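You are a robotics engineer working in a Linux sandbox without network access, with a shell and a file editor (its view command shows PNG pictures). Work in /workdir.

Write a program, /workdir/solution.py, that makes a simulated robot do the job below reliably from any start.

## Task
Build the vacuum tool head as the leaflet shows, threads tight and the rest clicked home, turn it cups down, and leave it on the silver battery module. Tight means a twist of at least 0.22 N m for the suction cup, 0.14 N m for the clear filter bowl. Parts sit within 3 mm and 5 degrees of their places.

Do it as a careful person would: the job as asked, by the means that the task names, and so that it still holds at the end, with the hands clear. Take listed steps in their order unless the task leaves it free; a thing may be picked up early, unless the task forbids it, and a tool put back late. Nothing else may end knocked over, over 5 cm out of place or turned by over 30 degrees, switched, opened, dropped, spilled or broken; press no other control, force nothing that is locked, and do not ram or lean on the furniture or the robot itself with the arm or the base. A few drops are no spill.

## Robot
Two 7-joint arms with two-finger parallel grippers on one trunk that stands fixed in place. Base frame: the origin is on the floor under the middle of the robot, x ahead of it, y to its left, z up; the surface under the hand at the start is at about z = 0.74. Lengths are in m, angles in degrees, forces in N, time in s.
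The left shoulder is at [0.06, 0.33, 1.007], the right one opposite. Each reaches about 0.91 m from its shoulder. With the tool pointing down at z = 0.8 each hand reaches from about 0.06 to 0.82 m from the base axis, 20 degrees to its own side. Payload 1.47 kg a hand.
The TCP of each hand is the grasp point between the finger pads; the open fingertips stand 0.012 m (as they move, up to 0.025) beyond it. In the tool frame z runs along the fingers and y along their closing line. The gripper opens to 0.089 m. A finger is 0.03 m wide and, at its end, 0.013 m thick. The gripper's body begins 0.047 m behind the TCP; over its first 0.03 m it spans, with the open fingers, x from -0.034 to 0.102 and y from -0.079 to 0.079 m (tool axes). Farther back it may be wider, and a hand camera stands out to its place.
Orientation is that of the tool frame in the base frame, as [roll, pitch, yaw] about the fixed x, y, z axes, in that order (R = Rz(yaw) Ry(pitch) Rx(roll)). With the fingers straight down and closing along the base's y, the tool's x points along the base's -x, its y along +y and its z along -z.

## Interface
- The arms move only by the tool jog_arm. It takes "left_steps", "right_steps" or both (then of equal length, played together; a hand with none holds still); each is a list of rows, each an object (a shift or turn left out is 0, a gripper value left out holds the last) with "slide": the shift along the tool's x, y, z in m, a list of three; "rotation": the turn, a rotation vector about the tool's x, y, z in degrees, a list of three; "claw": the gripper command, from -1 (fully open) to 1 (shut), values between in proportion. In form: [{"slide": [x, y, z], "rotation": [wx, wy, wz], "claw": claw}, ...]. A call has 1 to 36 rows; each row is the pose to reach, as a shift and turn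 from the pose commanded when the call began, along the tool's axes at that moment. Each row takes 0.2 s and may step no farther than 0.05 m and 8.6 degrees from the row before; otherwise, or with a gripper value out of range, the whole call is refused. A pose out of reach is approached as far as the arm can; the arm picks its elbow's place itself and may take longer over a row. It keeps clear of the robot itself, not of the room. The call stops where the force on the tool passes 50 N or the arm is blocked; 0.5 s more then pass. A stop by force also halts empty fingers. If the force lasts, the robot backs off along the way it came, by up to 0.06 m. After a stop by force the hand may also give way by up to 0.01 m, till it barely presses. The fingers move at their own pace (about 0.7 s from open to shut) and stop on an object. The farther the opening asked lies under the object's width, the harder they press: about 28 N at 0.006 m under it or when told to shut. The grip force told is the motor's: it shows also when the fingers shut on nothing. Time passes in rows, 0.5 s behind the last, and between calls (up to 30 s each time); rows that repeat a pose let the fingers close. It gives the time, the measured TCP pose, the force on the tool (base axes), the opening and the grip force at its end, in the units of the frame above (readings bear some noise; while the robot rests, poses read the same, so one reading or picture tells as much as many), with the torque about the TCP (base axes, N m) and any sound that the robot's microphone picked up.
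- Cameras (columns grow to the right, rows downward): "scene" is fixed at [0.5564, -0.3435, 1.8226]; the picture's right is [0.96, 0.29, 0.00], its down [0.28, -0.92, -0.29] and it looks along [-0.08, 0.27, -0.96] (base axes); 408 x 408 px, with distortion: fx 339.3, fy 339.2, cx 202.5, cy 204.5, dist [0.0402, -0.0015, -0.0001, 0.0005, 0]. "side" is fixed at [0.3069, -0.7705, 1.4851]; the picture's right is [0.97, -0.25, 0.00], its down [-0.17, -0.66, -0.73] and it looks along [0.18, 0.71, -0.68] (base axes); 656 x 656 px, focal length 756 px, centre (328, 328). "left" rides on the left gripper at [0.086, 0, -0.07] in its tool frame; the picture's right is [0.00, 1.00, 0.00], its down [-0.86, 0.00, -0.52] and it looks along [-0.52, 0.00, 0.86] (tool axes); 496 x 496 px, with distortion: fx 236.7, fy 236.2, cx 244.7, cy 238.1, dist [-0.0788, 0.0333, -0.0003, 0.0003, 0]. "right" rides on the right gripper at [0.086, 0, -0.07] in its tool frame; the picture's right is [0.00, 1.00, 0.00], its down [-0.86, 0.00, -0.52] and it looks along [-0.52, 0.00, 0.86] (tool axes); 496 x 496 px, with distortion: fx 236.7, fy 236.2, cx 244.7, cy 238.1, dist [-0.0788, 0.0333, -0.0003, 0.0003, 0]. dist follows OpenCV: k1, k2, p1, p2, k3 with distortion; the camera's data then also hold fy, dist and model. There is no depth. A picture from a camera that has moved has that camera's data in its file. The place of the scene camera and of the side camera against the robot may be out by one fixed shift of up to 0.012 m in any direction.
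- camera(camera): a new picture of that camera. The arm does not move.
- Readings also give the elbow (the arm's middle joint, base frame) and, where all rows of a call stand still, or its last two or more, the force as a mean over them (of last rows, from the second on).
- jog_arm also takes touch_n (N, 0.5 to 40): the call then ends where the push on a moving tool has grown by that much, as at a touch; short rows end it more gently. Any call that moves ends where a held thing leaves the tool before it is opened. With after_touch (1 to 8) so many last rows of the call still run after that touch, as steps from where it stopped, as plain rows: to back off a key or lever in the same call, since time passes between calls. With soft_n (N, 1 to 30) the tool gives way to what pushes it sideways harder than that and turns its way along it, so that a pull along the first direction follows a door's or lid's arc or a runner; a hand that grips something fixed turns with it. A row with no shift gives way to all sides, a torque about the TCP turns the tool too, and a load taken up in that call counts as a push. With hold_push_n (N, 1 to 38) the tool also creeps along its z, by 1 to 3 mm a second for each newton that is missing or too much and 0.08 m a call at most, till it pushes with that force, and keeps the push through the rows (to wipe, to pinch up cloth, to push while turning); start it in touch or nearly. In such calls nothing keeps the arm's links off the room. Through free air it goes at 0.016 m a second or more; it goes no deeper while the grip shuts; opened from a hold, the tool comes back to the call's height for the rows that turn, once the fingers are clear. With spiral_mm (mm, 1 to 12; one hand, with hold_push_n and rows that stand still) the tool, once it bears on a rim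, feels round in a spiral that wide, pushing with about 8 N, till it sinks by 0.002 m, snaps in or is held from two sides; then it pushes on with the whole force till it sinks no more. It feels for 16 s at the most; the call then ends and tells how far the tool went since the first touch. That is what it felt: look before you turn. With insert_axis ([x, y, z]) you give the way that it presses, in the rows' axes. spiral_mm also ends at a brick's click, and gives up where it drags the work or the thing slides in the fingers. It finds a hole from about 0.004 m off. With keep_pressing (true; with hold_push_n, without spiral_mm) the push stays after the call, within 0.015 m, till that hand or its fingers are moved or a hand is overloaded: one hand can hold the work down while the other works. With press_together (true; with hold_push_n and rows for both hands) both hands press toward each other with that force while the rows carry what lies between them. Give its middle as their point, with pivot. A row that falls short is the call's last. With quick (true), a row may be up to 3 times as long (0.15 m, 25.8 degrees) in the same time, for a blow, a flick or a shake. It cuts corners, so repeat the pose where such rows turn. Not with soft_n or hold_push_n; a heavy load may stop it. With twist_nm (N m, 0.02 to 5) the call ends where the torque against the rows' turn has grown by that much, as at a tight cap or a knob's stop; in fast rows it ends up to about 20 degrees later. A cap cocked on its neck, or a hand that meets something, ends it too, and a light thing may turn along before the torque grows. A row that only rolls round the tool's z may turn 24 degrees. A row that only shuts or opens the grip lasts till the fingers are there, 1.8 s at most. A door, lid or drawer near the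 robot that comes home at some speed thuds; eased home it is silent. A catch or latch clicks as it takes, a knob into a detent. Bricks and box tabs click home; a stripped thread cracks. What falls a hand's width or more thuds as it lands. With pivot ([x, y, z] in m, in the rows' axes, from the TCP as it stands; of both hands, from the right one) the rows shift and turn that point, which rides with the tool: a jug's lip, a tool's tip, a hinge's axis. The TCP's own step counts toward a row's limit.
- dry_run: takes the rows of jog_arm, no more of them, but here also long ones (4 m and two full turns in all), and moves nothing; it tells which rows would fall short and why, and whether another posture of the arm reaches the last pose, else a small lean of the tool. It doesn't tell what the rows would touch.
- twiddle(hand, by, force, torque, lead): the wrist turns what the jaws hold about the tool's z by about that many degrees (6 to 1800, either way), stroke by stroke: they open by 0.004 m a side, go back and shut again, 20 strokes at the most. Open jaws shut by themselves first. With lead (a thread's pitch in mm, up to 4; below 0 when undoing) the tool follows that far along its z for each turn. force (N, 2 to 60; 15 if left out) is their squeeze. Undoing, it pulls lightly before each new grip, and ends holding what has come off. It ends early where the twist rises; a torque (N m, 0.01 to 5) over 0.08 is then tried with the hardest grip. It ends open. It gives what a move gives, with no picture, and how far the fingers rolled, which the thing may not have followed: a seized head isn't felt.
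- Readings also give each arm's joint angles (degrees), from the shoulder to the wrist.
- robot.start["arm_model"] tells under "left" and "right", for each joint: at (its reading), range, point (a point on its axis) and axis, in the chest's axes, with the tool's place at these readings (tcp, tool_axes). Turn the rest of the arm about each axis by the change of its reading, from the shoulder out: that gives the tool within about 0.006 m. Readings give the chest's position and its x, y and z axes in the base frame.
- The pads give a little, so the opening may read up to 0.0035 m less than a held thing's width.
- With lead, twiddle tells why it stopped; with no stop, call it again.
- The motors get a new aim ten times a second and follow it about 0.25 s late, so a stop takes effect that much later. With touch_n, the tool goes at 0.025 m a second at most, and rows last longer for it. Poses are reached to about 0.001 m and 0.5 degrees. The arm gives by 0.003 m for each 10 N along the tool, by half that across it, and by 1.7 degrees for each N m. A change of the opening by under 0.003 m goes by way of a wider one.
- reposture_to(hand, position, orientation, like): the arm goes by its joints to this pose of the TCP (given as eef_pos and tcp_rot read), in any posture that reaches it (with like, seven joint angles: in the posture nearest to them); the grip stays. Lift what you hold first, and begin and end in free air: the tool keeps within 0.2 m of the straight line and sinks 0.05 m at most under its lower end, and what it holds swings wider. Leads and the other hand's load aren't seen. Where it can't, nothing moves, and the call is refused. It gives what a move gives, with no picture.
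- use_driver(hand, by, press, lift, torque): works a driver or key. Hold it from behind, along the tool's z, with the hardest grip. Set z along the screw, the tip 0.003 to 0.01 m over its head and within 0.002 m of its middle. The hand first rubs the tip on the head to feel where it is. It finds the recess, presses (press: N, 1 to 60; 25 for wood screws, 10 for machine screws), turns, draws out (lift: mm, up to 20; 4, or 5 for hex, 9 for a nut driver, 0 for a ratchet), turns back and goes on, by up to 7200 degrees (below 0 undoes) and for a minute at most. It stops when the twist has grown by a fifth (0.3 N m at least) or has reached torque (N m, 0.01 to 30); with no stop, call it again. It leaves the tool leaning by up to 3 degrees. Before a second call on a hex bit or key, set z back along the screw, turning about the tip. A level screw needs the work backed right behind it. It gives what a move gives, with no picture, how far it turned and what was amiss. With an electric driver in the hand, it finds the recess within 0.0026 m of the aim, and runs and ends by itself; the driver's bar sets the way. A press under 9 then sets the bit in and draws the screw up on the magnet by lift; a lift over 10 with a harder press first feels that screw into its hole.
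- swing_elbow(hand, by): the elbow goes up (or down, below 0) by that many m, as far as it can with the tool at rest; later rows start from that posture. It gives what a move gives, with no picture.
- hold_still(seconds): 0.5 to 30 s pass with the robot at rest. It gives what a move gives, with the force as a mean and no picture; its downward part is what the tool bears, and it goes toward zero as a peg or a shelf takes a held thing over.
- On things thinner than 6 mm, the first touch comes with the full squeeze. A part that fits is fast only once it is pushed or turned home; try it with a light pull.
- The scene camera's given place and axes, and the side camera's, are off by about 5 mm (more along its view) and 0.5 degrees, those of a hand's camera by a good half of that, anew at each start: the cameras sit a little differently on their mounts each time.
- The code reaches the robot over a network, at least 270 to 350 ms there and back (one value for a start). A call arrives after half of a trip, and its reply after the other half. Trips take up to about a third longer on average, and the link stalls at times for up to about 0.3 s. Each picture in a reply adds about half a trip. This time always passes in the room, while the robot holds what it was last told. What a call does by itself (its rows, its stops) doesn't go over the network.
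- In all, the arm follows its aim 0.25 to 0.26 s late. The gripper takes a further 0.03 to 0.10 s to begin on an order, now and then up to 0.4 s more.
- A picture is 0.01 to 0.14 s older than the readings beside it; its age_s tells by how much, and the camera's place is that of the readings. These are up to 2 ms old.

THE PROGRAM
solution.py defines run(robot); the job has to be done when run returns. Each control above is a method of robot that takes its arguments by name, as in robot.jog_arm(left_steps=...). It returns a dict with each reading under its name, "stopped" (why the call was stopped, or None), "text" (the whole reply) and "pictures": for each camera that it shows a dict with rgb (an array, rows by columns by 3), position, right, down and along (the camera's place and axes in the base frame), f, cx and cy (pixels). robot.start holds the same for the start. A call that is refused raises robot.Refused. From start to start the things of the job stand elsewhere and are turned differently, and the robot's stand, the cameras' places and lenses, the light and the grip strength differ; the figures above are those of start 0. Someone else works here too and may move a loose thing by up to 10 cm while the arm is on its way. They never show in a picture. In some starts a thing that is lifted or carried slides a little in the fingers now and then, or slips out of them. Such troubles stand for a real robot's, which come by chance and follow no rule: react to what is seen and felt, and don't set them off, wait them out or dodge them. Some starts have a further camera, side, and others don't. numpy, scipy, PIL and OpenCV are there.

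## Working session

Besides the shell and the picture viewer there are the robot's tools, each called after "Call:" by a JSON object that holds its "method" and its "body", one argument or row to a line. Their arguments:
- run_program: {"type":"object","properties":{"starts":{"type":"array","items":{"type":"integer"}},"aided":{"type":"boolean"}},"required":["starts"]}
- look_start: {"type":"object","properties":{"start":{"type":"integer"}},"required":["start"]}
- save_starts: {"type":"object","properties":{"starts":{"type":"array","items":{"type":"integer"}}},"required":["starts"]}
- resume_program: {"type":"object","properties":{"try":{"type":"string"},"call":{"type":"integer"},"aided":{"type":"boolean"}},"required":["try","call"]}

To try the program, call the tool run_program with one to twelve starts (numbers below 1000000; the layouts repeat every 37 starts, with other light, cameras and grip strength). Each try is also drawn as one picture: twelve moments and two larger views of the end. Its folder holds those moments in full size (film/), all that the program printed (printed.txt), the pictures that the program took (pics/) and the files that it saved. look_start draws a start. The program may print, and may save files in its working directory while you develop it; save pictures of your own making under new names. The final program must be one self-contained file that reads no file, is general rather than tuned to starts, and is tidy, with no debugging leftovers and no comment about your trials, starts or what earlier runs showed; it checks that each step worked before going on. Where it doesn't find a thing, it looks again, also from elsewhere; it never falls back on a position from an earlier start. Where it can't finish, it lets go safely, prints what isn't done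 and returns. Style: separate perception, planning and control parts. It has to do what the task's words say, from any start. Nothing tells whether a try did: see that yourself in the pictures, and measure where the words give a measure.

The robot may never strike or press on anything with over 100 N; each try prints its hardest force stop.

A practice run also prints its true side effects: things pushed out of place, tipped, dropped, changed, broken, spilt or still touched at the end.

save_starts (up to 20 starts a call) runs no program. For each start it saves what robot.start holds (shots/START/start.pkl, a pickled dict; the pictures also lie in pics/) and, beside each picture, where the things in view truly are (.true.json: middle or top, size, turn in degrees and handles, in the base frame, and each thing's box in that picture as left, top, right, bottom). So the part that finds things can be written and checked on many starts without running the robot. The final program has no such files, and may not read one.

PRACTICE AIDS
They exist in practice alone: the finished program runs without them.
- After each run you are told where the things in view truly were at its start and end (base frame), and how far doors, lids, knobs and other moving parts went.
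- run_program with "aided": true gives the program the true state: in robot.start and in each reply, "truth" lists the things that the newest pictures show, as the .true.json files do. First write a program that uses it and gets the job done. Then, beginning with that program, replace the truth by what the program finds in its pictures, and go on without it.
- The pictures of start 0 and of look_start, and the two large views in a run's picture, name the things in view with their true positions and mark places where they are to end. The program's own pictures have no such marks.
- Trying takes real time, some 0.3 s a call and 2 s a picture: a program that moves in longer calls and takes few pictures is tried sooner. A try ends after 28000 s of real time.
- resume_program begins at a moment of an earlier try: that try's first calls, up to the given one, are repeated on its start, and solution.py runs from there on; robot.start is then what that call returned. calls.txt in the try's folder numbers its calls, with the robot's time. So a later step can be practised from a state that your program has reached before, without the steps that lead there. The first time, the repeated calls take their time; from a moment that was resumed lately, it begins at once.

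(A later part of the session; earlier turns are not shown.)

```bash
cd /workdir && cat src/g_job.py
```

```text
# ======================================================================================
# The job
# ======================================================================================

TORQUE_MARGIN = 1.6
TRIES, MOST_STEPS = 6, 50
# Places from which the bench is looked over, as (x, y, tilt) for the right and the left hand; the sets take turns.
OUTLOOKS = [([(0.47, -0.33, 25), (0.6, -0.1, 25)],
             [(0.47, 0.33, 25), (0.66, 0.26, 25), (0.55, 0.07, 25)]),
            ([(0.66, -0.36, 25), (0.7, -0.08, 30), (0.35, -0.1, 0)],
             [(0.34, 0.2, 0), (0.55, 0.5, 25), (0.7, 0.12, 30)])]


class Job:
    def __init__(self, robot):
        self.link = Link(robot)
        self.right, self.left = self.hands = Hand(self.link, "right"), Hand(self.link, "left")
        self.scene = Scene()
        self.grip = None
        self.outlooks = cycle(OUTLOOKS)
        self.latest, self.failed = None, []     # the approach in use, and those that ended in a setback

    def other(self, hand):
        return self.right if hand is self.left else self.left

    def choose(self, ways):
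        """The cheapest way that the arm can go, with the other arm out of it; None if there is none."""
        ways = [way for way in ways if way.cost < np.inf]
        ways.sort(key=lambda way: way.cost + sum(way.resembles(failed) for failed in self.failed))
        for last_resort, way in product((False, True), ways[:16]):
            hand = way.hand
            self.other(hand).park()
            if hand.is_wound and (last_resort or not hand.is_gripping):
                hand.unwind()
            if hand.reaches(way.pose):
                self.latest = way
                return way
            note('unreachable', hand.name, way.pose.p * 1000, way.pose.R[:, 2], tool_yaw(way.pose))  # DEV
        return None

    # ---------------------------------------------------------------- looking

    def wide_views(self):
        views = []
        for hand, outlooks in zip(self.hands, next(self.outlooks)):
            self.other(hand).park()
            for x, y, tilt in outlooks:
                place = np.array([x, y, LOOKOUT_Z])
                hand.travel(tool_pose(place, heading(place - hand.shoulder), tilt), FULL_OPENING)
                views.append(hand.look())
        return views

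    def views_around(self, point, hand=None, z=TRAVEL_Z):
        """Three views of a point from close by."""
        hand = hand or min(self.hands, key=lambda hand: apart(hand.shoulder, point) + 0.2 * apart(hand.pose.p, point))
        self.other(hand).park()
        outward, views = heading(point - hand.shoulder), []
        for swing, tilt in ((-85, 0), (0, 25), (85, 0)):
            pose = tool_pose((*point[:2], z), outward + swing, tilt)
            pose = pose.shifted(-turn("z", outward + swing)[:, 0] * 0.025)
            shifts = sorted(np.arange(-0.4, 0.2, 0.01), key=abs)
            poses = [pose.shifted(turn("z", outward)[:, 0] * shift) for shift in shifts]
            pose = next((pose for pose in poses if in_reach(hand.shoulder, pose, 0.025)), hand.parking)
            hand.travel(pose, FULL_OPENING)
            views.append(hand.look())
        return views

    def survey(self):
        """Finds everything, and learns from the frame how each hand camera sits."""
        scene = self.scene
        for hand in self.hands:
            hand.unwind()
        wide = self.wide_views()
        frame = search_frame(wide, scene.assembly_at)
        if frame is None:
            raise Setback("the frame is not to be seen")
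        for hand in self.hands[::-1]:
            hand.mount.pose = Pose()
            far = min((view for view in wide if view.mount is hand.mount), key=lambda view: apart(view.pose.p, frame.p))
            fit = calibrate(self.views_around(frame.p, hand) + [far], scene.assembly_at, frame)
            note('calibrated', hand.name, hand.mount.pose.p * 1000, fit.pose.p * 1000, fit.pose.yaw, fit.support)  # DEV
            if fit.support < 0.65:
                raise Setback("the frame is not where it was")
            frame = fit.pose
        scene.frame, scene.module = frame, search_module(wide)
        if scene.module is None:
            raise Setback("the module is not to be seen")
        scene.bench = Bench(wide)
        scene.leaflet = search_leaflet(wide, scene.bench.bare, scene.fixtures)
        scene.update_parts(wide)
        scene.search_fallen(wide, 0.55)

    def inspect(self):
        """Looks from three sides whether all that was fitted is still on the frame; gives the views."""
        scene = self.scene
        views = self.views_around(scene.frame.p)
        scene.find_frame(views)
        scene.check_seats(views)
        return views

    def look_again(self):
        """Finds the frame and all loose parts anew, wherever and however they have come to rest."""
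        scene = self.scene
        wide = self.wide_views()
        if not scene.due_seat:
            scene.find_head(wide, 0.1)
            scene.find_head(self.views_around(scene.frame.p, z=LOOKOUT_Z) + wide, 0.45)
            self.hook(None, 'found')  # DEV
            if not scene.on_its_back:
                return
        scene.find_frame(wide)
        close = self.inspect()
        scene.parts = []
        scene.update_parts(wide)
        scene.search_fallen(wide, 0.65)
        if scene.missing_kinds:
            if scene.next_seat.kind in scene.missing_kinds:
                scene.check_next_seat(close)
            scene.search_fallen(close, 0.5)
            scene.search_fallen(wide, 0.45)

    # ---------------------------------------------------------------- moving loose parts

    def sight(self, pick):
        """Goes to just above the part and finds its exact pose, from other sides if it does not show well there."""
        scene, hand, part = self.scene, pick.hand, pick.part
        hand.travel(pick.pose.shifted(UP * HOVER), pick.opening)
        view = hand.look()
        seen = scene.finder([view], part.ground, part).pinpoint(part)
        note('seen', (seen.pose.p - part.pose.p)[:2] * 1000, '%.2f' % seen.score)  # DEV
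        scene.update_parts([view])
        if part not in scene.parts:
            raise Setback(f"the {part.kind.name} is not where it was")
        if seen.score > 0.4:
            return seen.pose
        seen = scene.examine(part, self.views_around(part.middle, hand))
        if apart(seen.middle, part.middle) > 0.01 or seen.pose.R[:, 2] @ part.pose.R[:, 2] < 0.97:
            raise Setback(f"the {part.kind.name} has moved")
        hand.travel(pick.pose.shifted(UP * HOVER), pick.opening)
        return part.pose.shifted((seen.middle - part.middle) * [1, 1, 0])

    def take(self, pick):
        """Shuts the fingers on a part."""
        scene, hand, part = self.scene, pick.hand, pick.part
        note('TAKE', part.kind.name, hand.name, part.pose.p * 1000, 'yaw %.0f z %s cost %.2f' % (tool_yaw(pick.pose), pick.pose.R[:, 2], pick.cost))  # DEV
        moved = self.sight(pick) @ part.pose.inverse()
        if clearance(hand, moved @ pick.pose, pick.opening, scene.obstacles(but=part)) < -BRUSH - MM:
            raise Setback(f"something is in the way of the {part.kind.name}")
        hand.descend(moved @ pick.pose, 0.04)
        hand.grasp(pick.width)
        held = hand.pose.inverse() @ moved @ pick.footing
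        held.p[1] = 0
        scene.parts.remove(part)
        self.grip = Grip(hand, part.kind, pick.width, held, pick.footing.inverse() @ part.pose)

    def bring(self, goal):
        """Carries the held part to a tool pose."""
        self.grip.hand.travel(goal, lowered=lambda route: skimming(route, self.grip, self.scene.obstacles()))
        self.grip.check()

    def release(self):
        hand, width, self.grip = self.grip.hand, self.grip.width, None
        hand.set_opening(width + RELEASE_PLAY)
        hand.rise()

    def set_down(self, near, takers):
        """Puts the held part on a free spot from which one of the takers can go on with it."""
        scene, grip = self.scene, self.grip
        hand, obstacles = grip.hand, scene.obstacles()

        def suits(part):
            if part.upright:
                return any(in_reach(taker.shoulder, grasp_pose(part.kind, part.pose.p, 0), 0.03) for taker in takers)
            return any(pick.cost < 2.3 for taker in takers for pick in righting_picks(part, taker, obstacles))

        for spot in free_spots(scene.bench, obstacles, near, 0.07 if grip.stance.R[2, 2] > 0.95 else 0.12):
            poses = [grip.tool_at(spot, yaw) for yaw in yaws_at(hand, spot)[::3]]
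            poses = [pose for pose in poses if in_reach(hand.shoulder, pose) and suits(grip.part_at(pose))]
            way = self.choose(approaches(hand, poses, grip.width + RELEASE_PLAY, obstacles, 0.007))
            if way:
                note('SET DOWN', spot * 1000, 'yaw %.0f z %s cost %.2f' % (tool_yaw(way.pose), way.pose.R[:, 2], way.cost))  # DEV
                self.bring(way.pose.shifted(UP * HOVER))
                hand.feel_to(way.pose.shifted(-UP * 0.005), force=3)
                grip.check()
                note('down at %.1f' % grip.height)  # DEV
                if grip.height < 15:
                    scene.parts.append(grip.part_at(hand.pose.shifted(-UP * grip.height * MM)))
                    self.release()
                    return scene.parts[-1]
        raise Setback(f"there is no room to put the {grip.kind.name} down")

    def nudge(self, part):
        """Pushes a lying part out of a tight spot, if there is room for one finger."""
        way = self.choose_pick(nudges, [part], self.hands)
        if way:
            note('NUDGE', way.hand.name, self.scene.frame.inverse()(part.middle) * 1000, heading(part.pose.R[:, 2]) - self.scene.frame.yaw, heading(way.shove) - self.scene.frame.yaw, way.opening, '%.2f' % way.cost)  # DEV
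            self.close_on(way.hand, way.pose, way.opening)
            way.hand.feel_to(way.hand.aim.shifted(way.shove), force=3)
            way.hand.rise()

    def stand_up(self, part):
        """Gets a fallen part upright, if need be by way of a roomier place or of its side."""
        scene = self.scene
        for _ in range(TRIES):
            part = scene.replace(part, scene.examine(part, self.views_around(part.middle)))
            if part.upright:
                return
            pick = self.choose_pick(righting_picks, [part], self.hands)
            if pick is None and part.kind.reversible:
                part = scene.replace(part, part.reversed)
                pick = self.choose_pick(righting_picks, [part], self.hands)
            pick = pick or self.choose_pick(shifting_picks, [part], self.hands)
            if pick is None or (self.failed and min(pick.cost, self.failed[-1].cost) > BRUSHING_COST):
                self.nudge(part)
                raise Setback(f"the fingers could not get around the fallen {part.kind.name}")
            self.take(pick)
            part = self.set_down(part.middle, self.hands)
        raise Setback(f"the {part.kind.name} does not stay upright")

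    def choose_pick(self, picks, parts, hands):
        return self.choose(pick for part, hand in product(parts, hands)
                           for pick in picks(part, hand, self.scene.obstacles(but=part)))

    def fetch(self, seat):
        """Gets a part for the seat into a hand that reaches the seat, held from straight above."""
        scene, kind = self.scene, seat.kind
        if not scene.loose(kind):
            raise Setback(f"no {kind.name} is to be seen")
        for part in list(scene.parts):
            in_the_way = part.ground is ON_PLATE and not part.upright
            unsure = part.kind is kind and (part.score < 0.6 or (seat.misfit and part.ground is ON_BENCH))
            if (in_the_way or unsure) and part in scene.parts:
                self.stand_up(part)
        if not any(part.upright for part in scene.loose(kind)):
            self.stand_up(scene.loose(kind)[0])
        over_seat = grasp_pose(kind, scene.frame(seat.point(seat.mouth)), 0)
        takers = [hand for hand in self.hands if in_reach(hand.shoulder, over_seat, 0.015)]
        takers = takers or [max(self.hands, key=lambda hand: spare_reach(hand.shoulder, over_seat))]
        parts = [part for part in scene.loose(kind) if part.upright]
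        parts = [part for part in parts if part.ground is ON_PLATE] or parts
        pick = self.choose_pick(fitting_picks, parts, takers)
        if pick is None:
            relay = self.choose_pick(relay_picks, parts, self.hands)
            if relay is not None:
                self.take(relay)
                part = self.set_down((relay.part.pose.p + scene.frame.p) / 2, takers)
                pick = self.choose_pick(fitting_picks, [part], takers)
        if pick is None:
            raise Setback(f"the {kind.name} cannot be reached")
        self.take(pick)

    # ---------------------------------------------------------------- fitting parts

    def refit_grip(self, view):
        """Measures how the part sits in the fingers now."""
        grip = self.grip
        fit = fit_in_hand(view, grip.kind, grip.held)
        change = grip.held.change_to(fit.pose)
        note('in hand', change[:3] * 1000, 'tilt %.1f' % np.degrees(change[4]), '%.2f' % fit.support, fit.count)  # DEV
        if fit.support < (0.33 if grip.kind.colour == BLACK else 0.45):
            raise Setback(f"the {grip.kind.name} sits askew in the fingers")
        if np.linalg.norm(change[:3]) > 1.5 * MM:
            grip.held = Pose(fit.pose.p, grip.held.R)

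    def tool_over(self, seat, height, yaw):
        return self.grip.tool_at(self.scene.frame(seat.point(height)), yaw)

    def lower_into(self, seat, yaw):
        """Lines the held part up with its seat and feels its way down till it rests there."""
        grip, hand, rest = self.grip, self.grip.hand, seat.home + seat.thread

        def is_down(tolerance):
            grip.check()
            return grip.height < rest + tolerance or "snap" in self.link.sounds

        for _ in range(3):
            self.bring(self.tool_over(seat, max(seat.mouth + SLIDE / MM + 4, 62), yaw))
            view = hand.look()
            self.refit_grip(view)
            self.scene.track_frame(view, [grip.part_at(hand.pose).body])
            self.hook(seat, 'hover')  # DEV
            hand.settle(self.tool_over(seat, seat.mouth + 4, yaw))
            self.hook(seat, 'mouth')  # DEV
            self.link.sounds, before = "", np.inf
            while not is_down(1.5) and grip.height < before - 1:
                before = grip.height
                hand.feel_to(self.tool_over(seat, rest - 4, yaw), force=3, step=0.002)
            note('rests at %.1f of %.1f' % (grip.height, rest), self.link.sounds)  # DEV
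            tolerance = min(4, 0.6 * (seat.mouth - rest))
            if not is_down(tolerance):
                hand.play([Pose()] * 3, hold_push_n=6, spiral_mm=3)
                note('spiral to %.1f' % grip.height, hand.read('wrist_force'), self.link.sounds)  # DEV
< truncated lines 293-358 >
...w]):
                    return True
        return scene.is_seated(seat, self.views_around(scene.frame.p))

    def fit_part(self, seat):
        """Gets a part onto the seat: resting, clicked home, or with its thread started."""
        self.fetch(seat)
        if apart(self.grip.pose.p, self.scene.frame(seat.point(0))) < 0.004 and self.is_fast(self.grip.hand):
            seat.height = float(np.clip(self.grip.height - 1.5, seat.home, seat.home + seat.thread))
        else:
            seat.height = self.start_thread(seat) if seat.thread else self.push_on(seat)
        self.release()
        if not self.confirm(seat):
            seat.height = None
            raise Setback(f"the {seat.kind.name} does not sit in its place")

    # ---------------------------------------------------------------- tightening

    def close_on(self, hand, grasp, opening):
        """Brings the open fingers around something on the frame, looking at the frame on the way."""
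        scene = self.scene
        on_frame = scene.frame.inverse()(grasp.p)
        hand.travel(grasp.shifted(UP * max(HOVER, BENCH_Z + 0.135 - grasp.p[2])), opening)
        scene.track_frame(hand.look(), [self.other(hand).body])
        hand.descend(Pose(scene.frame(on_frame), grasp.R), max(0.035, BENCH_Z + 0.13 - grasp.p[2]))

    def screw_down(self, seat, way, **pressing):
        """Runs the part down stroke by stroke, then turns it slowly till the wrist feels its torque."""
        hand, kind, arc = way.hand, seat.kind, way.arc[0] - way.arc[1]
        start, first_height, lead = hand.aim, seat.height, kind.pitch / MM / 360
        snug, slips = False, 0
        for _ in range(45):
            hand.grasp(kind.width)
            to_go = (seat.height - seat.home) / lead
            if snug and slips > 1:
                stopped = hand.wrench(kind.torque * (1 + TORQUE_MARGIN) / 2, kind.pitch)
            elif snug:
                stopped = hand.roll(min(arc, 45), 1.5, kind.pitch, twist_nm=kind.torque * TORQUE_MARGIN, **pressing)
            else:
                stopped = hand.roll(arc, 22 if to_go > arc + 450 else 5, kind.pitch, twist_nm=0.1, **pressing)
            turned = wrap(tool_yaw(start) - tool_yaw(hand.pose) - 150) + 150
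            note('stroke %.0f to go %.0f snug %s stopped %s' % (turned, to_go, snug, bool(stopped)), hand.read('wrist_force'), hand.read('wrist_torque'), 'z %.1f' % (hand.pose.p[2] * 1000), self.link.sounds.strip())  # DEV
            seat.height = max(seat.home, seat.height - turned * lead)
            hand.set_opening(kind.width + RELEASE_PLAY)
            if stopped and "torque" not in stopped:
                raise Setback(f"the hand was stopped while it turned the {kind.name}")
            if stopped and snug:
                if to_go > 270:
                    raise Setback(f"the {kind.name} jams on its thread")
                seat.height = seat.home
                return
            slips += snug and to_go < 270
            snug = bool(stopped)
            hand.wind_back(start.shifted(UP * (seat.height - first_height) * MM), turned)
        raise Setback(f"the {kind.name} does not get tight")

    def tighten_alone(self, seat):
        """Tightens a part near the frame's middle; the hand's own push keeps the frame from turning."""
        way = self.choose(lone_strokes(self.scene.on_seat(seat), self.hands, self.scene.obstacles()))
        if way is None:
            raise Setback(f"there is no room to turn the {seat.kind.name}")
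        note('TIGHTEN', seat.kind.name, way.hand.name, way.arc)  # DEV
        self.close_on(way.hand, way.pose, seat.kind.width + RELEASE_PLAY)
        self.screw_down(seat, way, hold_push_n=9)
        way.hand.rise()

    def tighten_held(self, seat):
        """Tightens a part while the other hand holds the frame by a cup at its far end."""
        scene = self.scene
        anchors = [scene.on_seat(other) for other in scene.seats if other.kind is CUP and other.at[0] != seat.at[0]]
        hold = self.choose(holds(scene.on_seat(seat), anchors, self.hands, scene.obstacles()))
        if hold is None:
            raise Setback(f"the hands cannot both get at the frame to tighten the {seat.kind.name}")
        holder, turner, planned = hold.hand, hold.stroke.hand, scene.frame
        note('TIGHTEN', seat.kind.name, seat.at, turner.name, hold.stroke.arc, hold.pose.p * 1000, tool_yaw(hold.pose), hold.pose.R[:, 2], hold.cost)  # DEV
        self.close_on(holder, hold.pose, CUP.width + PICK_PLAY)
        holder.grasp(CUP.width)
        grasp = Pose((scene.frame @ planned.inverse())(hold.stroke.pose.p), hold.stroke.pose.R)
        self.close_on(turner, grasp, seat.kind.width + RELEASE_PLAY)
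        self.screw_down(seat, hold.stroke)
        holder.set_opening(CUP.width + PICK_PLAY)
        turner.rise()
        holder.rise()

    def tighten(self, seat):
        if seat.kind is CUP:
            self.tighten_held(seat)
        else:
            self.tighten_alone(seat)
        if not self.confirm(seat):
            raise Setback(f"the {seat.kind.name} is not fully down")
        seat.tight = True

    # ---------------------------------------------------------------- handling the head

    def hold_head(self, hand, handle, frame):
        hand.grasp(handle.width)
        held = hand.pose.inverse() @ frame @ handle.stance.inverse()
        self.grip = Grip(hand, handle, handle.width, held, handle.stance)

    def lift_by_bowl(self, height):
        """Takes the head by its bowl, closing along the frame so that its weight cannot swing it."""
        scene, hand = self.scene, self.left
        bowl = scene.on_seat(scene.seat_of(BOWL))
        for each in self.hands:
            each.unwind()
        self.close_on(hand, grasp_pose(BOWL, bowl.pose.p, wrap(2 * scene.frame.yaw + 180) / 2), BY_BOWL.opening)
        self.hold_head(hand, BY_BOWL, scene.frame)
        hand.carry(hand.aim.shifted(UP * height))

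    def close_on_handle(self, hand, handle, frame):
        """Looks at the head, feels its way in to the handle, and shuts the fingers there."""
        fit = fit_head([hand.look()], self.scene.head_at, frame)
        note('head', frame.change_to(fit.pose) * [1000, 1000, 1000, 57.3, 57.3, 57.3], '%.2f' % fit.support, fit.count)  # DEV
        if fit.support < 0.45:
            raise Setback("the head is not where it should be")
        goal = fit.pose @ handle.tool
        goal = goal if goal.R[:, 1] @ hand.pose.R[:, 1] > 0 else goal @ HALF_TURN
        hand.carry(backed_off(goal, 0.05))
        if hand.feel_to(goal, force=3, step=0.002):
            note('touched', (goal.inverse() @ hand.pose).p * 1000)  # DEV
            if np.linalg.norm(hand.pose.p - goal.p) > handle.slack:
                raise Setback("the fingers met something at the head")
            hand.move(backed_off(hand.aim, 0.005))
        self.hold_head(hand, handle, fit.pose)

    def raise_head(self):
        """Lifts the held head clear of the module, and turns the fingers straight down."""
        hand = self.grip.hand
        hand.carry(drawn_in(hand.shoulder, at_height(hand.aim, max(hand.aim.p[2], HANDOVER_Z))))
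        hand.carry(drawn_in(hand.shoulder, plumb(hand.aim)))
        self.grip.check()

    def pick_head(self):
        """Takes the head, however it rests, by the handle that is easiest to get at."""
        scene = self.scene
        way = self.choose(head_picks(scene.frame, self.hands, scene.surroundings()))
        if way is None:
            raise Setback("the head cannot be reached")
        hand, before = way.hand, backed_off(way.pose, STAND_OFF)
        note('PICK HEAD', hand.name, HANDLES.index(way.handle), way.pose.p * 1000, way.pose.R[:, 2], tool_yaw(way.pose), '%.2f' % way.cost)  # DEV
        hand.travel(drawn_in(hand.shoulder, at_height(before, max(before.p[2], LOOKOUT_Z))), way.handle.opening)
        hand.carry(before)
        self.close_on_handle(hand, way.handle, scene.frame)
        self.raise_head()

    def hand_over(self):
        """Turns the head on its end in front of the robot, where the right hand takes it by its flange."""
        giver, taker, grip = self.left, self.right, self.grip
        upright = tool_pose(handover_point(self.scene.bench), 0)
        sideways = Pose(upright.p, turn("x", -90) @ upright.R)
        giver.carry(upright.shifted(-upright.R @ grip.held.p * [1, 1, 0]))
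        giver.carry(sideways.shifted(-sideways.R @ grip.held.p))
        grip.check()
        taker.carry(backed_off(Pose(grip.pose.p, turn("x", 90) @ upright.R), STAND_OFF), BY_FLANGE.opening)
        self.hook(None, 'sideways')  # DEV
        grip.check()
        self.close_on_handle(taker, BY_FLANGE, grip.pose)
        giver.withdraw()
        giver.park()
        taker.carry(upright)

    def stand_head(self, resting, over=0.03, leeway=0.02):
        """Carries the head to over the tool pose at which it should rest, lowers it till it touches, and lets go."""
        grip, hand = self.grip, self.grip.hand
        hand.carry(at_height(resting, max(resting.p[2] + over, hand.aim.p[2])))
        grip.check()
        touched = hand.feel_to(resting.shifted(-UP * 0.02), force=5, step=0.002)
        grip.check()
        note('stood', touched, (hand.pose.p - resting.p) * 1000)  # DEV
        if not touched or hand.pose.p[2] > resting.p[2] + leeway:
            raise Setback("the head has not come to stand")
        self.scene.frame, self.grip = resting @ grip.held @ grip.stance, None
        hand.set_opening(grip.width + 0.008)
        hand.carry(backed_off(hand.aim, 0.1))

    def put_head_down(self):
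        """Puts the held head on a free place of the bench."""
        self.raise_head()
        way = self.choose(head_rests(self.grip, self.hands, self.scene.bench, self.scene.surroundings()))
        if way is None:
            raise Setback("there is no room to put the head down")
        note('PUT HEAD', way.pose.p * 1000, way.pose.R[:, 2], tool_yaw(way.pose), '%.2f' % way.cost)  # DEV
        way.hand.travel(drawn_in(way.hand.shoulder, at_height(way.pose, HANDOVER_Z)))
        way.hand.carry(way.pose.shifted(UP * 0.06))
        self.stand_head(way.pose, leeway=0.06)
        way.hand.carry(drawn_in(way.hand.shoulder, at_height(way.hand.aim, LOOKOUT_Z)))

    def stand_on_module(self):
        """Stands the head, held by its flange, on the module and lined up with it; then looks how it stands."""
        scene, grip = self.scene, self.grip
        yaw = grip.pose.yaw + wrap(2 * (scene.module.yaw - grip.pose.yaw)) / 2
        self.hook(None, 'turned')  # DEV
        self.stand_head(grip.tool_at(scene.module(UP * MODULE_HEIGHT), yaw))
        fit = fit_head([grip.hand.look()], scene.head_at, scene.frame)
        note('stands', scene.frame.change_to(fit.pose) * [1000, 1000, 1000, 57.3, 57.3, 57.3], '%.2f' % fit.support, fit.count)  # DEV
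        if fit.support < 0.5:
            raise Setback("the head does not stand where it was put")
        scene.frame = fit.pose

    def bring_frame_near(self):
        """Moves the frame closer if a stud is at the very end of the arms' reach."""
        scene = self.scene
        if stud_reach(scene.frame, self.hands) > 0.02:
            return
        place = handier_place(scene.frame, self.hands, scene.bench, scene.surroundings())
        note('SHIFT FRAME', scene.frame.p, place and place.p)  # DEV
        if place is not None:
            self.lift_by_bowl(0.015)
            self.stand_head(self.grip.tool_at(place.p, place.yaw), 0.015)
            scene.track_frame(self.left.look())

    def deliver(self):
        """Gets the head cups down onto the module or, from an awkward place, first onto the bench."""
        scene = self.scene
        if scene.on_its_back:
            self.inspect()
            if scene.next_seat:
                raise Setback(f"the {scene.next_seat.kind.name} is no longer on the frame")
            self.lift_by_bowl(0.12)
            self.hook(None, 'lifted')  # DEV
            self.hand_over()
        else:
            self.pick_head()
        if self.grip.hand is self.right and self.grip.kind is BY_FLANGE:
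            self.stand_on_module()
        else:
            self.put_head_down()
            self.look_again()

    # ---------------------------------------------------------------- the sequence

    def undone(self):
        """What is left to do, in words."""
        seats = self.scene.seats
        left = [f"fit the {seat.kind.name} at {seat.at}" for seat in seats if not seat.height]
        left += [f"tighten the {seat.kind.name} at {seat.at}" for seat in seats if seat.thread and not seat.tight]
        if left or self.grip or not self.scene.delivered:
            left.append("stand the head on the module")
        return left

    def advance(self):
        """Does the first step that is not yet done."""
        scene = self.scene
        if not scene.bench:
            self.survey()
        elif not scene.due_seat:
            self.deliver()
        else:
            if scene.seat_of(BOWL).tight:
                self.bring_frame_near()
            (self.tighten if scene.due_seat.height else self.fit_part)(scene.due_seat)

    def clear_hands(self):
        """Gets the empty hands clear, and puts down what is still held."""
        if self.grip and not self.grip.is_kept:
            self.grip = None
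        for hand in self.hands:
            if not (self.grip and self.grip.hand is hand):
                hand.withdraw()
        if self.grip and self.grip.kind in HANDLES:
            self.other(self.grip.hand).park()
            self.put_head_down()
        elif self.grip:
            self.set_down(self.scene.frame.p, [self.grip.hand])

    def do(self):
        """Works step by step; after a setback, clears the hands and looks again before going on."""
        setbacks = 0
        for _ in range(MOST_STEPS):
            try:
                if setbacks:
                    self.clear_hands()
                    if self.scene.bench:
                        self.look_again()
                if not self.undone():
                    return
                self.advance()
                self.failed, setbacks = [], 0
            except Setback as setback:
                note('SETBACK', setback); tr(self.link.robot, '', fallen=True)  # DEV
                self.failed += [self.latest] if self.latest else []
                setbacks += 1
                if setbacks == TRIES:
                    raise
                print(f"Trying again, as {setback}.")

    def leave(self):
        """Puts down whatever is held and takes the hands away."""
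        self.clear_hands()
        for hand in self.hands:
            hand.park()


def run(robot):
    job = Job(robot)
    for stage in (job.do, job.leave):
        try:
            stage()
        except Setback as reason:
            print(f"Giving up, as {reason}.")
    undone = job.undone()
    print(f"Not done: {'; '.join(undone)}." if undone else "The head is built and stands on the module.")
```

```bash
cd /workdir && sed -n 290,362p src/g_job.py; cat src/f_scene.py
```

```text
            if not is_down(tolerance):
                hand.play([Pose()] * 3, hold_push_n=6, spiral_mm=3)
                note('spiral to %.1f' % grip.height, hand.read('wrist_force'), self.link.sounds)  # DEV
            if is_down(tolerance):
                return
        seat.misfit = True
        raise Setback(f"the {seat.kind.name} does not go in")

    def hook(self, *what): pass  # DEV
    def is_fast(self, hand):
        """Tries what the hand holds with a light pull."""
        slack = hand.aim.shifted(UP * hand.push() / 2 * MM)
        for lift in (1.6, 3.5):
            hand.move(slack.shifted(UP * lift * MM))
            pull = -hand.push()
            note('pull %.1f at %.1f' % (pull, lift))  # DEV
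            if pull > 1.4:
                break
        hand.move(slack)
        return pull > 1.4

    def click_home(self):
        hand = self.grip.hand
        for _ in range(3):
            if "snap" in self.link.sounds:
                return
            hand.feel_to(hand.aim.shifted(-UP * 0.006), force=7, step=0.001)
            note('pressed to %.1f' % self.grip.height, self.link.sounds)  # DEV
        if "snap" not in self.link.sounds and not self.is_fast(hand):
            raise Setback(f"the {self.grip.kind.name} does not click home")

    def push_on(self, seat):
        """Puts the held part on its seat, where it rests or clicks home; gives the height of its foot."""
        hand, foot = self.grip.hand, self.scene.frame(seat.point(seat.home))
        poses = [self.grip.tool_at(foot, yaw) for yaw in yaws_at(hand, foot)]
        way = self.choose(approaches(hand, poses, seat.kind.width + RELEASE_PLAY, self.scene.obstacles()))
        if way is None:
            raise Setback(f"there is no way to the seat of the {seat.kind.name}")
        self.lower_into(seat, tool_yaw(way.pose))
        if seat.kind.clicks:
            self.click_home()
        return seat.home

    def start_thread(self, seat):
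        """Turns the held part onto its thread till a pull shows that it has caught; gives the height of its foot."""
        hand, kind, rest = self.grip.hand, seat.kind, seat.home + seat.thread
        way = self.choose(lone_strokes(self.scene.on_seat(seat, rest), [hand], self.scene.obstacles()))
        if way is None:
            raise Setback(f"there is no room to turn the {kind.name}")
        self.lower_into(seat, tool_yaw(way.pose))
        arc = way.arc[0] - way.arc[1]
        strokes = max(1, arc // 120)
        angle = min(150, arc / strokes)
        for count in range(1, strokes + 1):
            hand.roll(angle, 12, kind.pitch, hold_push_n=3)
            note('arc', way.arc, 'stroke', angle, 'height %.1f' % self.grip.height)  # DEV
            self.grip.check()
            if self.is_fast(hand):
                return rest - kind.pitch / MM * count * angle / 360
        raise Setback(f"the thread of the {kind.name} has not caught")

    def confirm(self, seat):
        """Looks whether the seat's part is where it should be, and again from other sides if it does not seem so."""
        scene = self.scene
        for hand in self.hands:
            if apart(hand.pose.p, scene.frame(seat.point(0))) < 0.03:
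                view = hand.look()
                scene.track_frame(view, [self.other(hand).body], pivot=seat.point(0))
                if scene.is_seated(seat, [view]):
                    return True
        return scene.is_seated(seat, self.views_around(scene.frame.p))

    def fit_part(self, seat):
# ======================================================================================
# What is known of the things on the bench
# ======================================================================================

class Scene:
    def __init__(self):
        self.seats = leaflet_seats()
        self.frame = self.module = self.leaflet = self.bench = None
        self.parts = []

    # ---------------------------------------------------------------- the frame and its seats

    def on_seat(self, seat, height=None, frame=None):
        return Part(seat.kind, (frame or self.frame) @ Pose(seat.point(height or seat.height)))

    def assembly_at(self, frame):
        return [Body(FRAME, frame)] + [self.on_seat(seat, frame=frame).body for seat in self.seats if seat.height]

    def head_at(self, frame):
        return self.assembly_at(frame) + [Body(HEAD_TOP, frame @ TURNED_OVER)]

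    @property
    def fixtures(self):
        return self.assembly_at(self.frame) + [Body(MODULE, self.module)]

    def surroundings(self, but=None):
        """All that stands on the bench apart from the frame."""
        loose = [part.body for part in self.parts if part is not but]
        return [Body(MODULE, self.module), *loose] + ([self.leaflet] if self.leaflet else [])

    def obstacles(self, but=None):
        return self.assembly_at(self.frame) + self.surroundings(but)

    @property
    def next_seat(self):
        return next((seat for seat in self.seats if not seat.height), None)

    @property
    def due_seat(self):
        """The seat to work on next, if any. Screwed parts of one kind are all started before any is tightened."""
        empty = self.next_seat
        before = self.seats[:self.seats.index(empty)] if empty else self.seats
        slack = [seat for seat in before if seat.thread and not seat.tight and not (empty and seat.kind is empty.kind)]
        return slack[0] if slack else empty

    def seat_of(self, kind):
        return next(seat for seat in self.seats if seat.kind is kind)

    @property
    def on_its_back(self):
        """Whether the frame lies flat on the bench with its studs up."""
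        return self.frame.R[2, 2] > 0.997 and abs(self.frame.p[2] - BENCH_Z) < 0.008

    @property
    def delivered(self):
        """Whether the head stands with all its cups on the module's top."""
        lips = self.module.inverse()(self.frame([(x * MM, y * MM, HEAD_HEIGHT) for x, y in STUDS]))
        return (np.abs(lips - UP * MODULE_HEIGHT) < [*(MODULE[0].high[:2] - 0.015), 0.008]).all()

    def track_frame(self, view, blockers=(), pivot=None):
        """Follows the frame through small moves, or through a turn about a pivot that was screwed on."""
        blockers = [*blockers, *(part.body for part in self.parts), Body(MODULE, self.module)]
        trials = [(self.frame, (6, 4, 2.5, 1.5)), (self.frame, (20, 14, 9, 6, 4, 2.5, 1.5))]
        if pivot is not None:
            trials += [(self.frame @ Pose(pivot, turn("z", -angle)) @ Pose(-pivot), (10, 7, 4, 2.5, 1.5))
                       for angle in range(4, 25, 4)]
        for guess, reaches in trials:
            fit = fit_model([view], self.assembly_at, guess, PLANAR, reaches, blockers)
            note('frame', self.frame.change_to(fit.pose)[[0, 1, 5]] * [1000, 1000, 57.3], '%.2f' % fit.support, fit.count)  # DEV
            if fit.support > 0.55 and fit.count > 100:
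                self.frame = fit.pose
                return
        self.frame = search_frame([view], self.assembly_at) or self.frame
        raise Setback("the frame is not where it was")

    def find_frame(self, views):
        """Finds the frame on its back, where it was or elsewhere."""
        level = Pose((*self.frame.p[:2], BENCH_Z), turn("z", self.frame.yaw))
        fit = fit_model(views, self.assembly_at, level, PLANAR, (4, 3, 2, 1.5))
        found = fit.pose if fit.support > 0.55 else search_frame(views, self.assembly_at)
        note('find frame %.2f' % fit.support, found and (found.p * 1000, found.yaw, found.R[2, 2]))  # DEV
        if found is None:
            raise Setback("the frame is not to be seen")
        self.frame = found

    def find_head(self, views, least):
        """Finds the finished head, however it rests."""
        fit = search_head(views, self.head_at, [self.leaflet] if self.leaflet else [])
        note('find head %.2f' % fit.support, fit.count, fit.pose.p * 1000, fit.pose.R[:, 0], fit.pose.R[:, 2])  # DEV
        if fit.support < least:
            raise Setback("the head is not to be seen")
        self.frame = fit.pose

    def fit_on(self, seat, views, heights):
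        """Fits the seat's part to the views, on the seat and near one of the heights."""
        others = [Body(FRAME, self.frame)] + [self.on_seat(other).body for other in self.seats
                                              if other.height and other is not seat and other.kind is not FILTER]
        fits = [fit_model(views, lambda pose: [Body(seat.kind.solids, pose)], self.on_seat(seat, height).pose,
                          SEATED, (4, 2.5, 1.5), others, step=MM) for height in heights]
        fit = max(fits, key=lambda fit: fit.support)
        note('sits', seat.kind.name, self.frame.inverse()(fit.pose.p) * 1000 - [*seat.at, 0], np.array(heights), '%.2f' % fit.support, fit.count)  # DEV
        return fit

    def height_on(self, seat, views, heights):
        """The height of a part that the views show on the seat near one of the heights; None if there is none."""
        fit = self.fit_on(seat, views, heights)
        return (fit.pose.p[2] - BENCH_Z) / MM if fit.support > 0.6 and fit.count > 40 else None

    def is_seated(self, seat, views):
        height = self.height_on(seat, views, [seat.height])
        return height is not None and abs(height - seat.height) < 3

    def check_seats(self, views):
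        """Takes the seats as empty again whose parts the views should show but do not."""
        for seat in self.seats[::-1]:
            fit = self.fit_on(seat, views, [seat.height]) if seat.height else None
            if fit and fit.count > 60 and fit.support < 0.35:
                seat.height, seat.tight = None, False

    def check_next_seat(self, views):
        """Looks whether a part that was let go has come to rest on the seat that it was meant for."""
        seat = self.next_seat
        height = self.height_on(seat, views, (seat.home, seat.home + seat.thread, seat.mouth - 1))
        if height is not None and height > seat.home - 3:
            self.parts.append(self.on_seat(seat, height))

    # ---------------------------------------------------------------- loose parts

    def loose(self, kind):
        return [part for part in self.parts if part.kind is kind]

    def missing(self, kind):
        return sum(seat.kind is kind and not seat.height for seat in self.seats) - len(self.loose(kind))

    @property
    def missing_kinds(self):
        return [kind for kind in KINDS if self.missing(kind) > 0]

    def finder(self, views, ground=ON_BENCH, subject=None):
        """A finder for parts on the bench or on the frame; the subject is a known part, which may be on a seat."""
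        bodies = self.fixtures
        if ground is ON_PLATE:
            bodies = [body for body in [Body([solid], self.frame) for solid in FITTINGS] + bodies[1:]
                      if not subject or apart(body.corners.mean(0), subject.middle) > 0.005]
        return PartFinder(views, bodies, ground, subject and subject.body)

    def is_unclaimed(self, place, ground, but=None):
        """Whether the ground reaches to this place, and no known part is there."""
        over_plate = (np.abs(self.frame.inverse()(place)) < PLATE.high + 0.005)[:2].all()
        return ((ground is ON_BENCH or over_plate)
                and all(part is but or apart(place, part.middle) > part.kind.radius + 0.004 for part in self.parts))

    def search_parts(self, views, ground, leans_of, least):
        """Adds the missing parts that the views show at the leans of their kinds."""
        finder = self.finder(views, ground) if self.missing_kinds else None
        for part in distinct([part for kind in self.missing_kinds for part in finder.find(
                kind, leans_of(kind), lambda place: self.is_unclaimed(place, ground), least)]):
            if self.missing(part.kind) > 0 and not any(overlap(part, other) for other in self.parts):
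                self.parts.append(part)
                note('found', part.kind.name, part.middle * 1000, '%.2f' % part.score, part.pose.R[:, 2])  # DEV

    def update_parts(self, views):
        """Forgets the parts whose places are bare and looks for missing ones that stand on the bench."""
        finder = self.finder(views)
        self.parts = [part for part in self.parts if not finder.is_gone(part)]
        self.search_parts(views, ON_BENCH, lambda kind: [lean for lean in (0, *kind.leans) if not lean % 180], 0.72)

    def search_fallen(self, views, least):
        for ground in (ON_BENCH, ON_PLATE):
            self.search_parts(views, ground, lambda kind: (0, *kind.leans), least)

    def examine(self, part, views):
        """What close views show of a part near where it is thought to be; if it does not rest freely, it may lean."""
        kind, readings = part.kind, []
        for propped, leans in ((False, (0, *kind.leans)), (True, (45, 90))):
            for ground in (ON_BENCH, ON_PLATE) if all(reading.score < 0.8 for reading in readings) else ():
                finder = self.finder(views, ground)
                found = finder.find(kind, leans, least=0.3, guesses=18, where=lambda place: (
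                    apart(place, part.middle) < 0.05 and self.is_unclaimed(place, ground, but=part)))
                found = [seen if seen.score > 0.6 or ground is ON_PLATE else finder.pinpoint(seen) for seen in found]
                readings += [finder.refine(seen, TUMBLING) if propped else seen for seen in found]
                readings += [finder.refine(seen.reversed) for seen in found if 180 in leans]
        if not readings:
            raise Setback(f"the {kind.name} is not where it was")
        note('examined', kind.name, likeliest(readings).middle * 1000, likeliest(readings).pose.R[:, 2], [(round(p.score, 2), round(p.evidence)) for p in readings])  # DEV
        return likeliest(readings)

    def replace(self, part, reading):
        self.parts[self.parts.index(part)] = reading
        return reading
```

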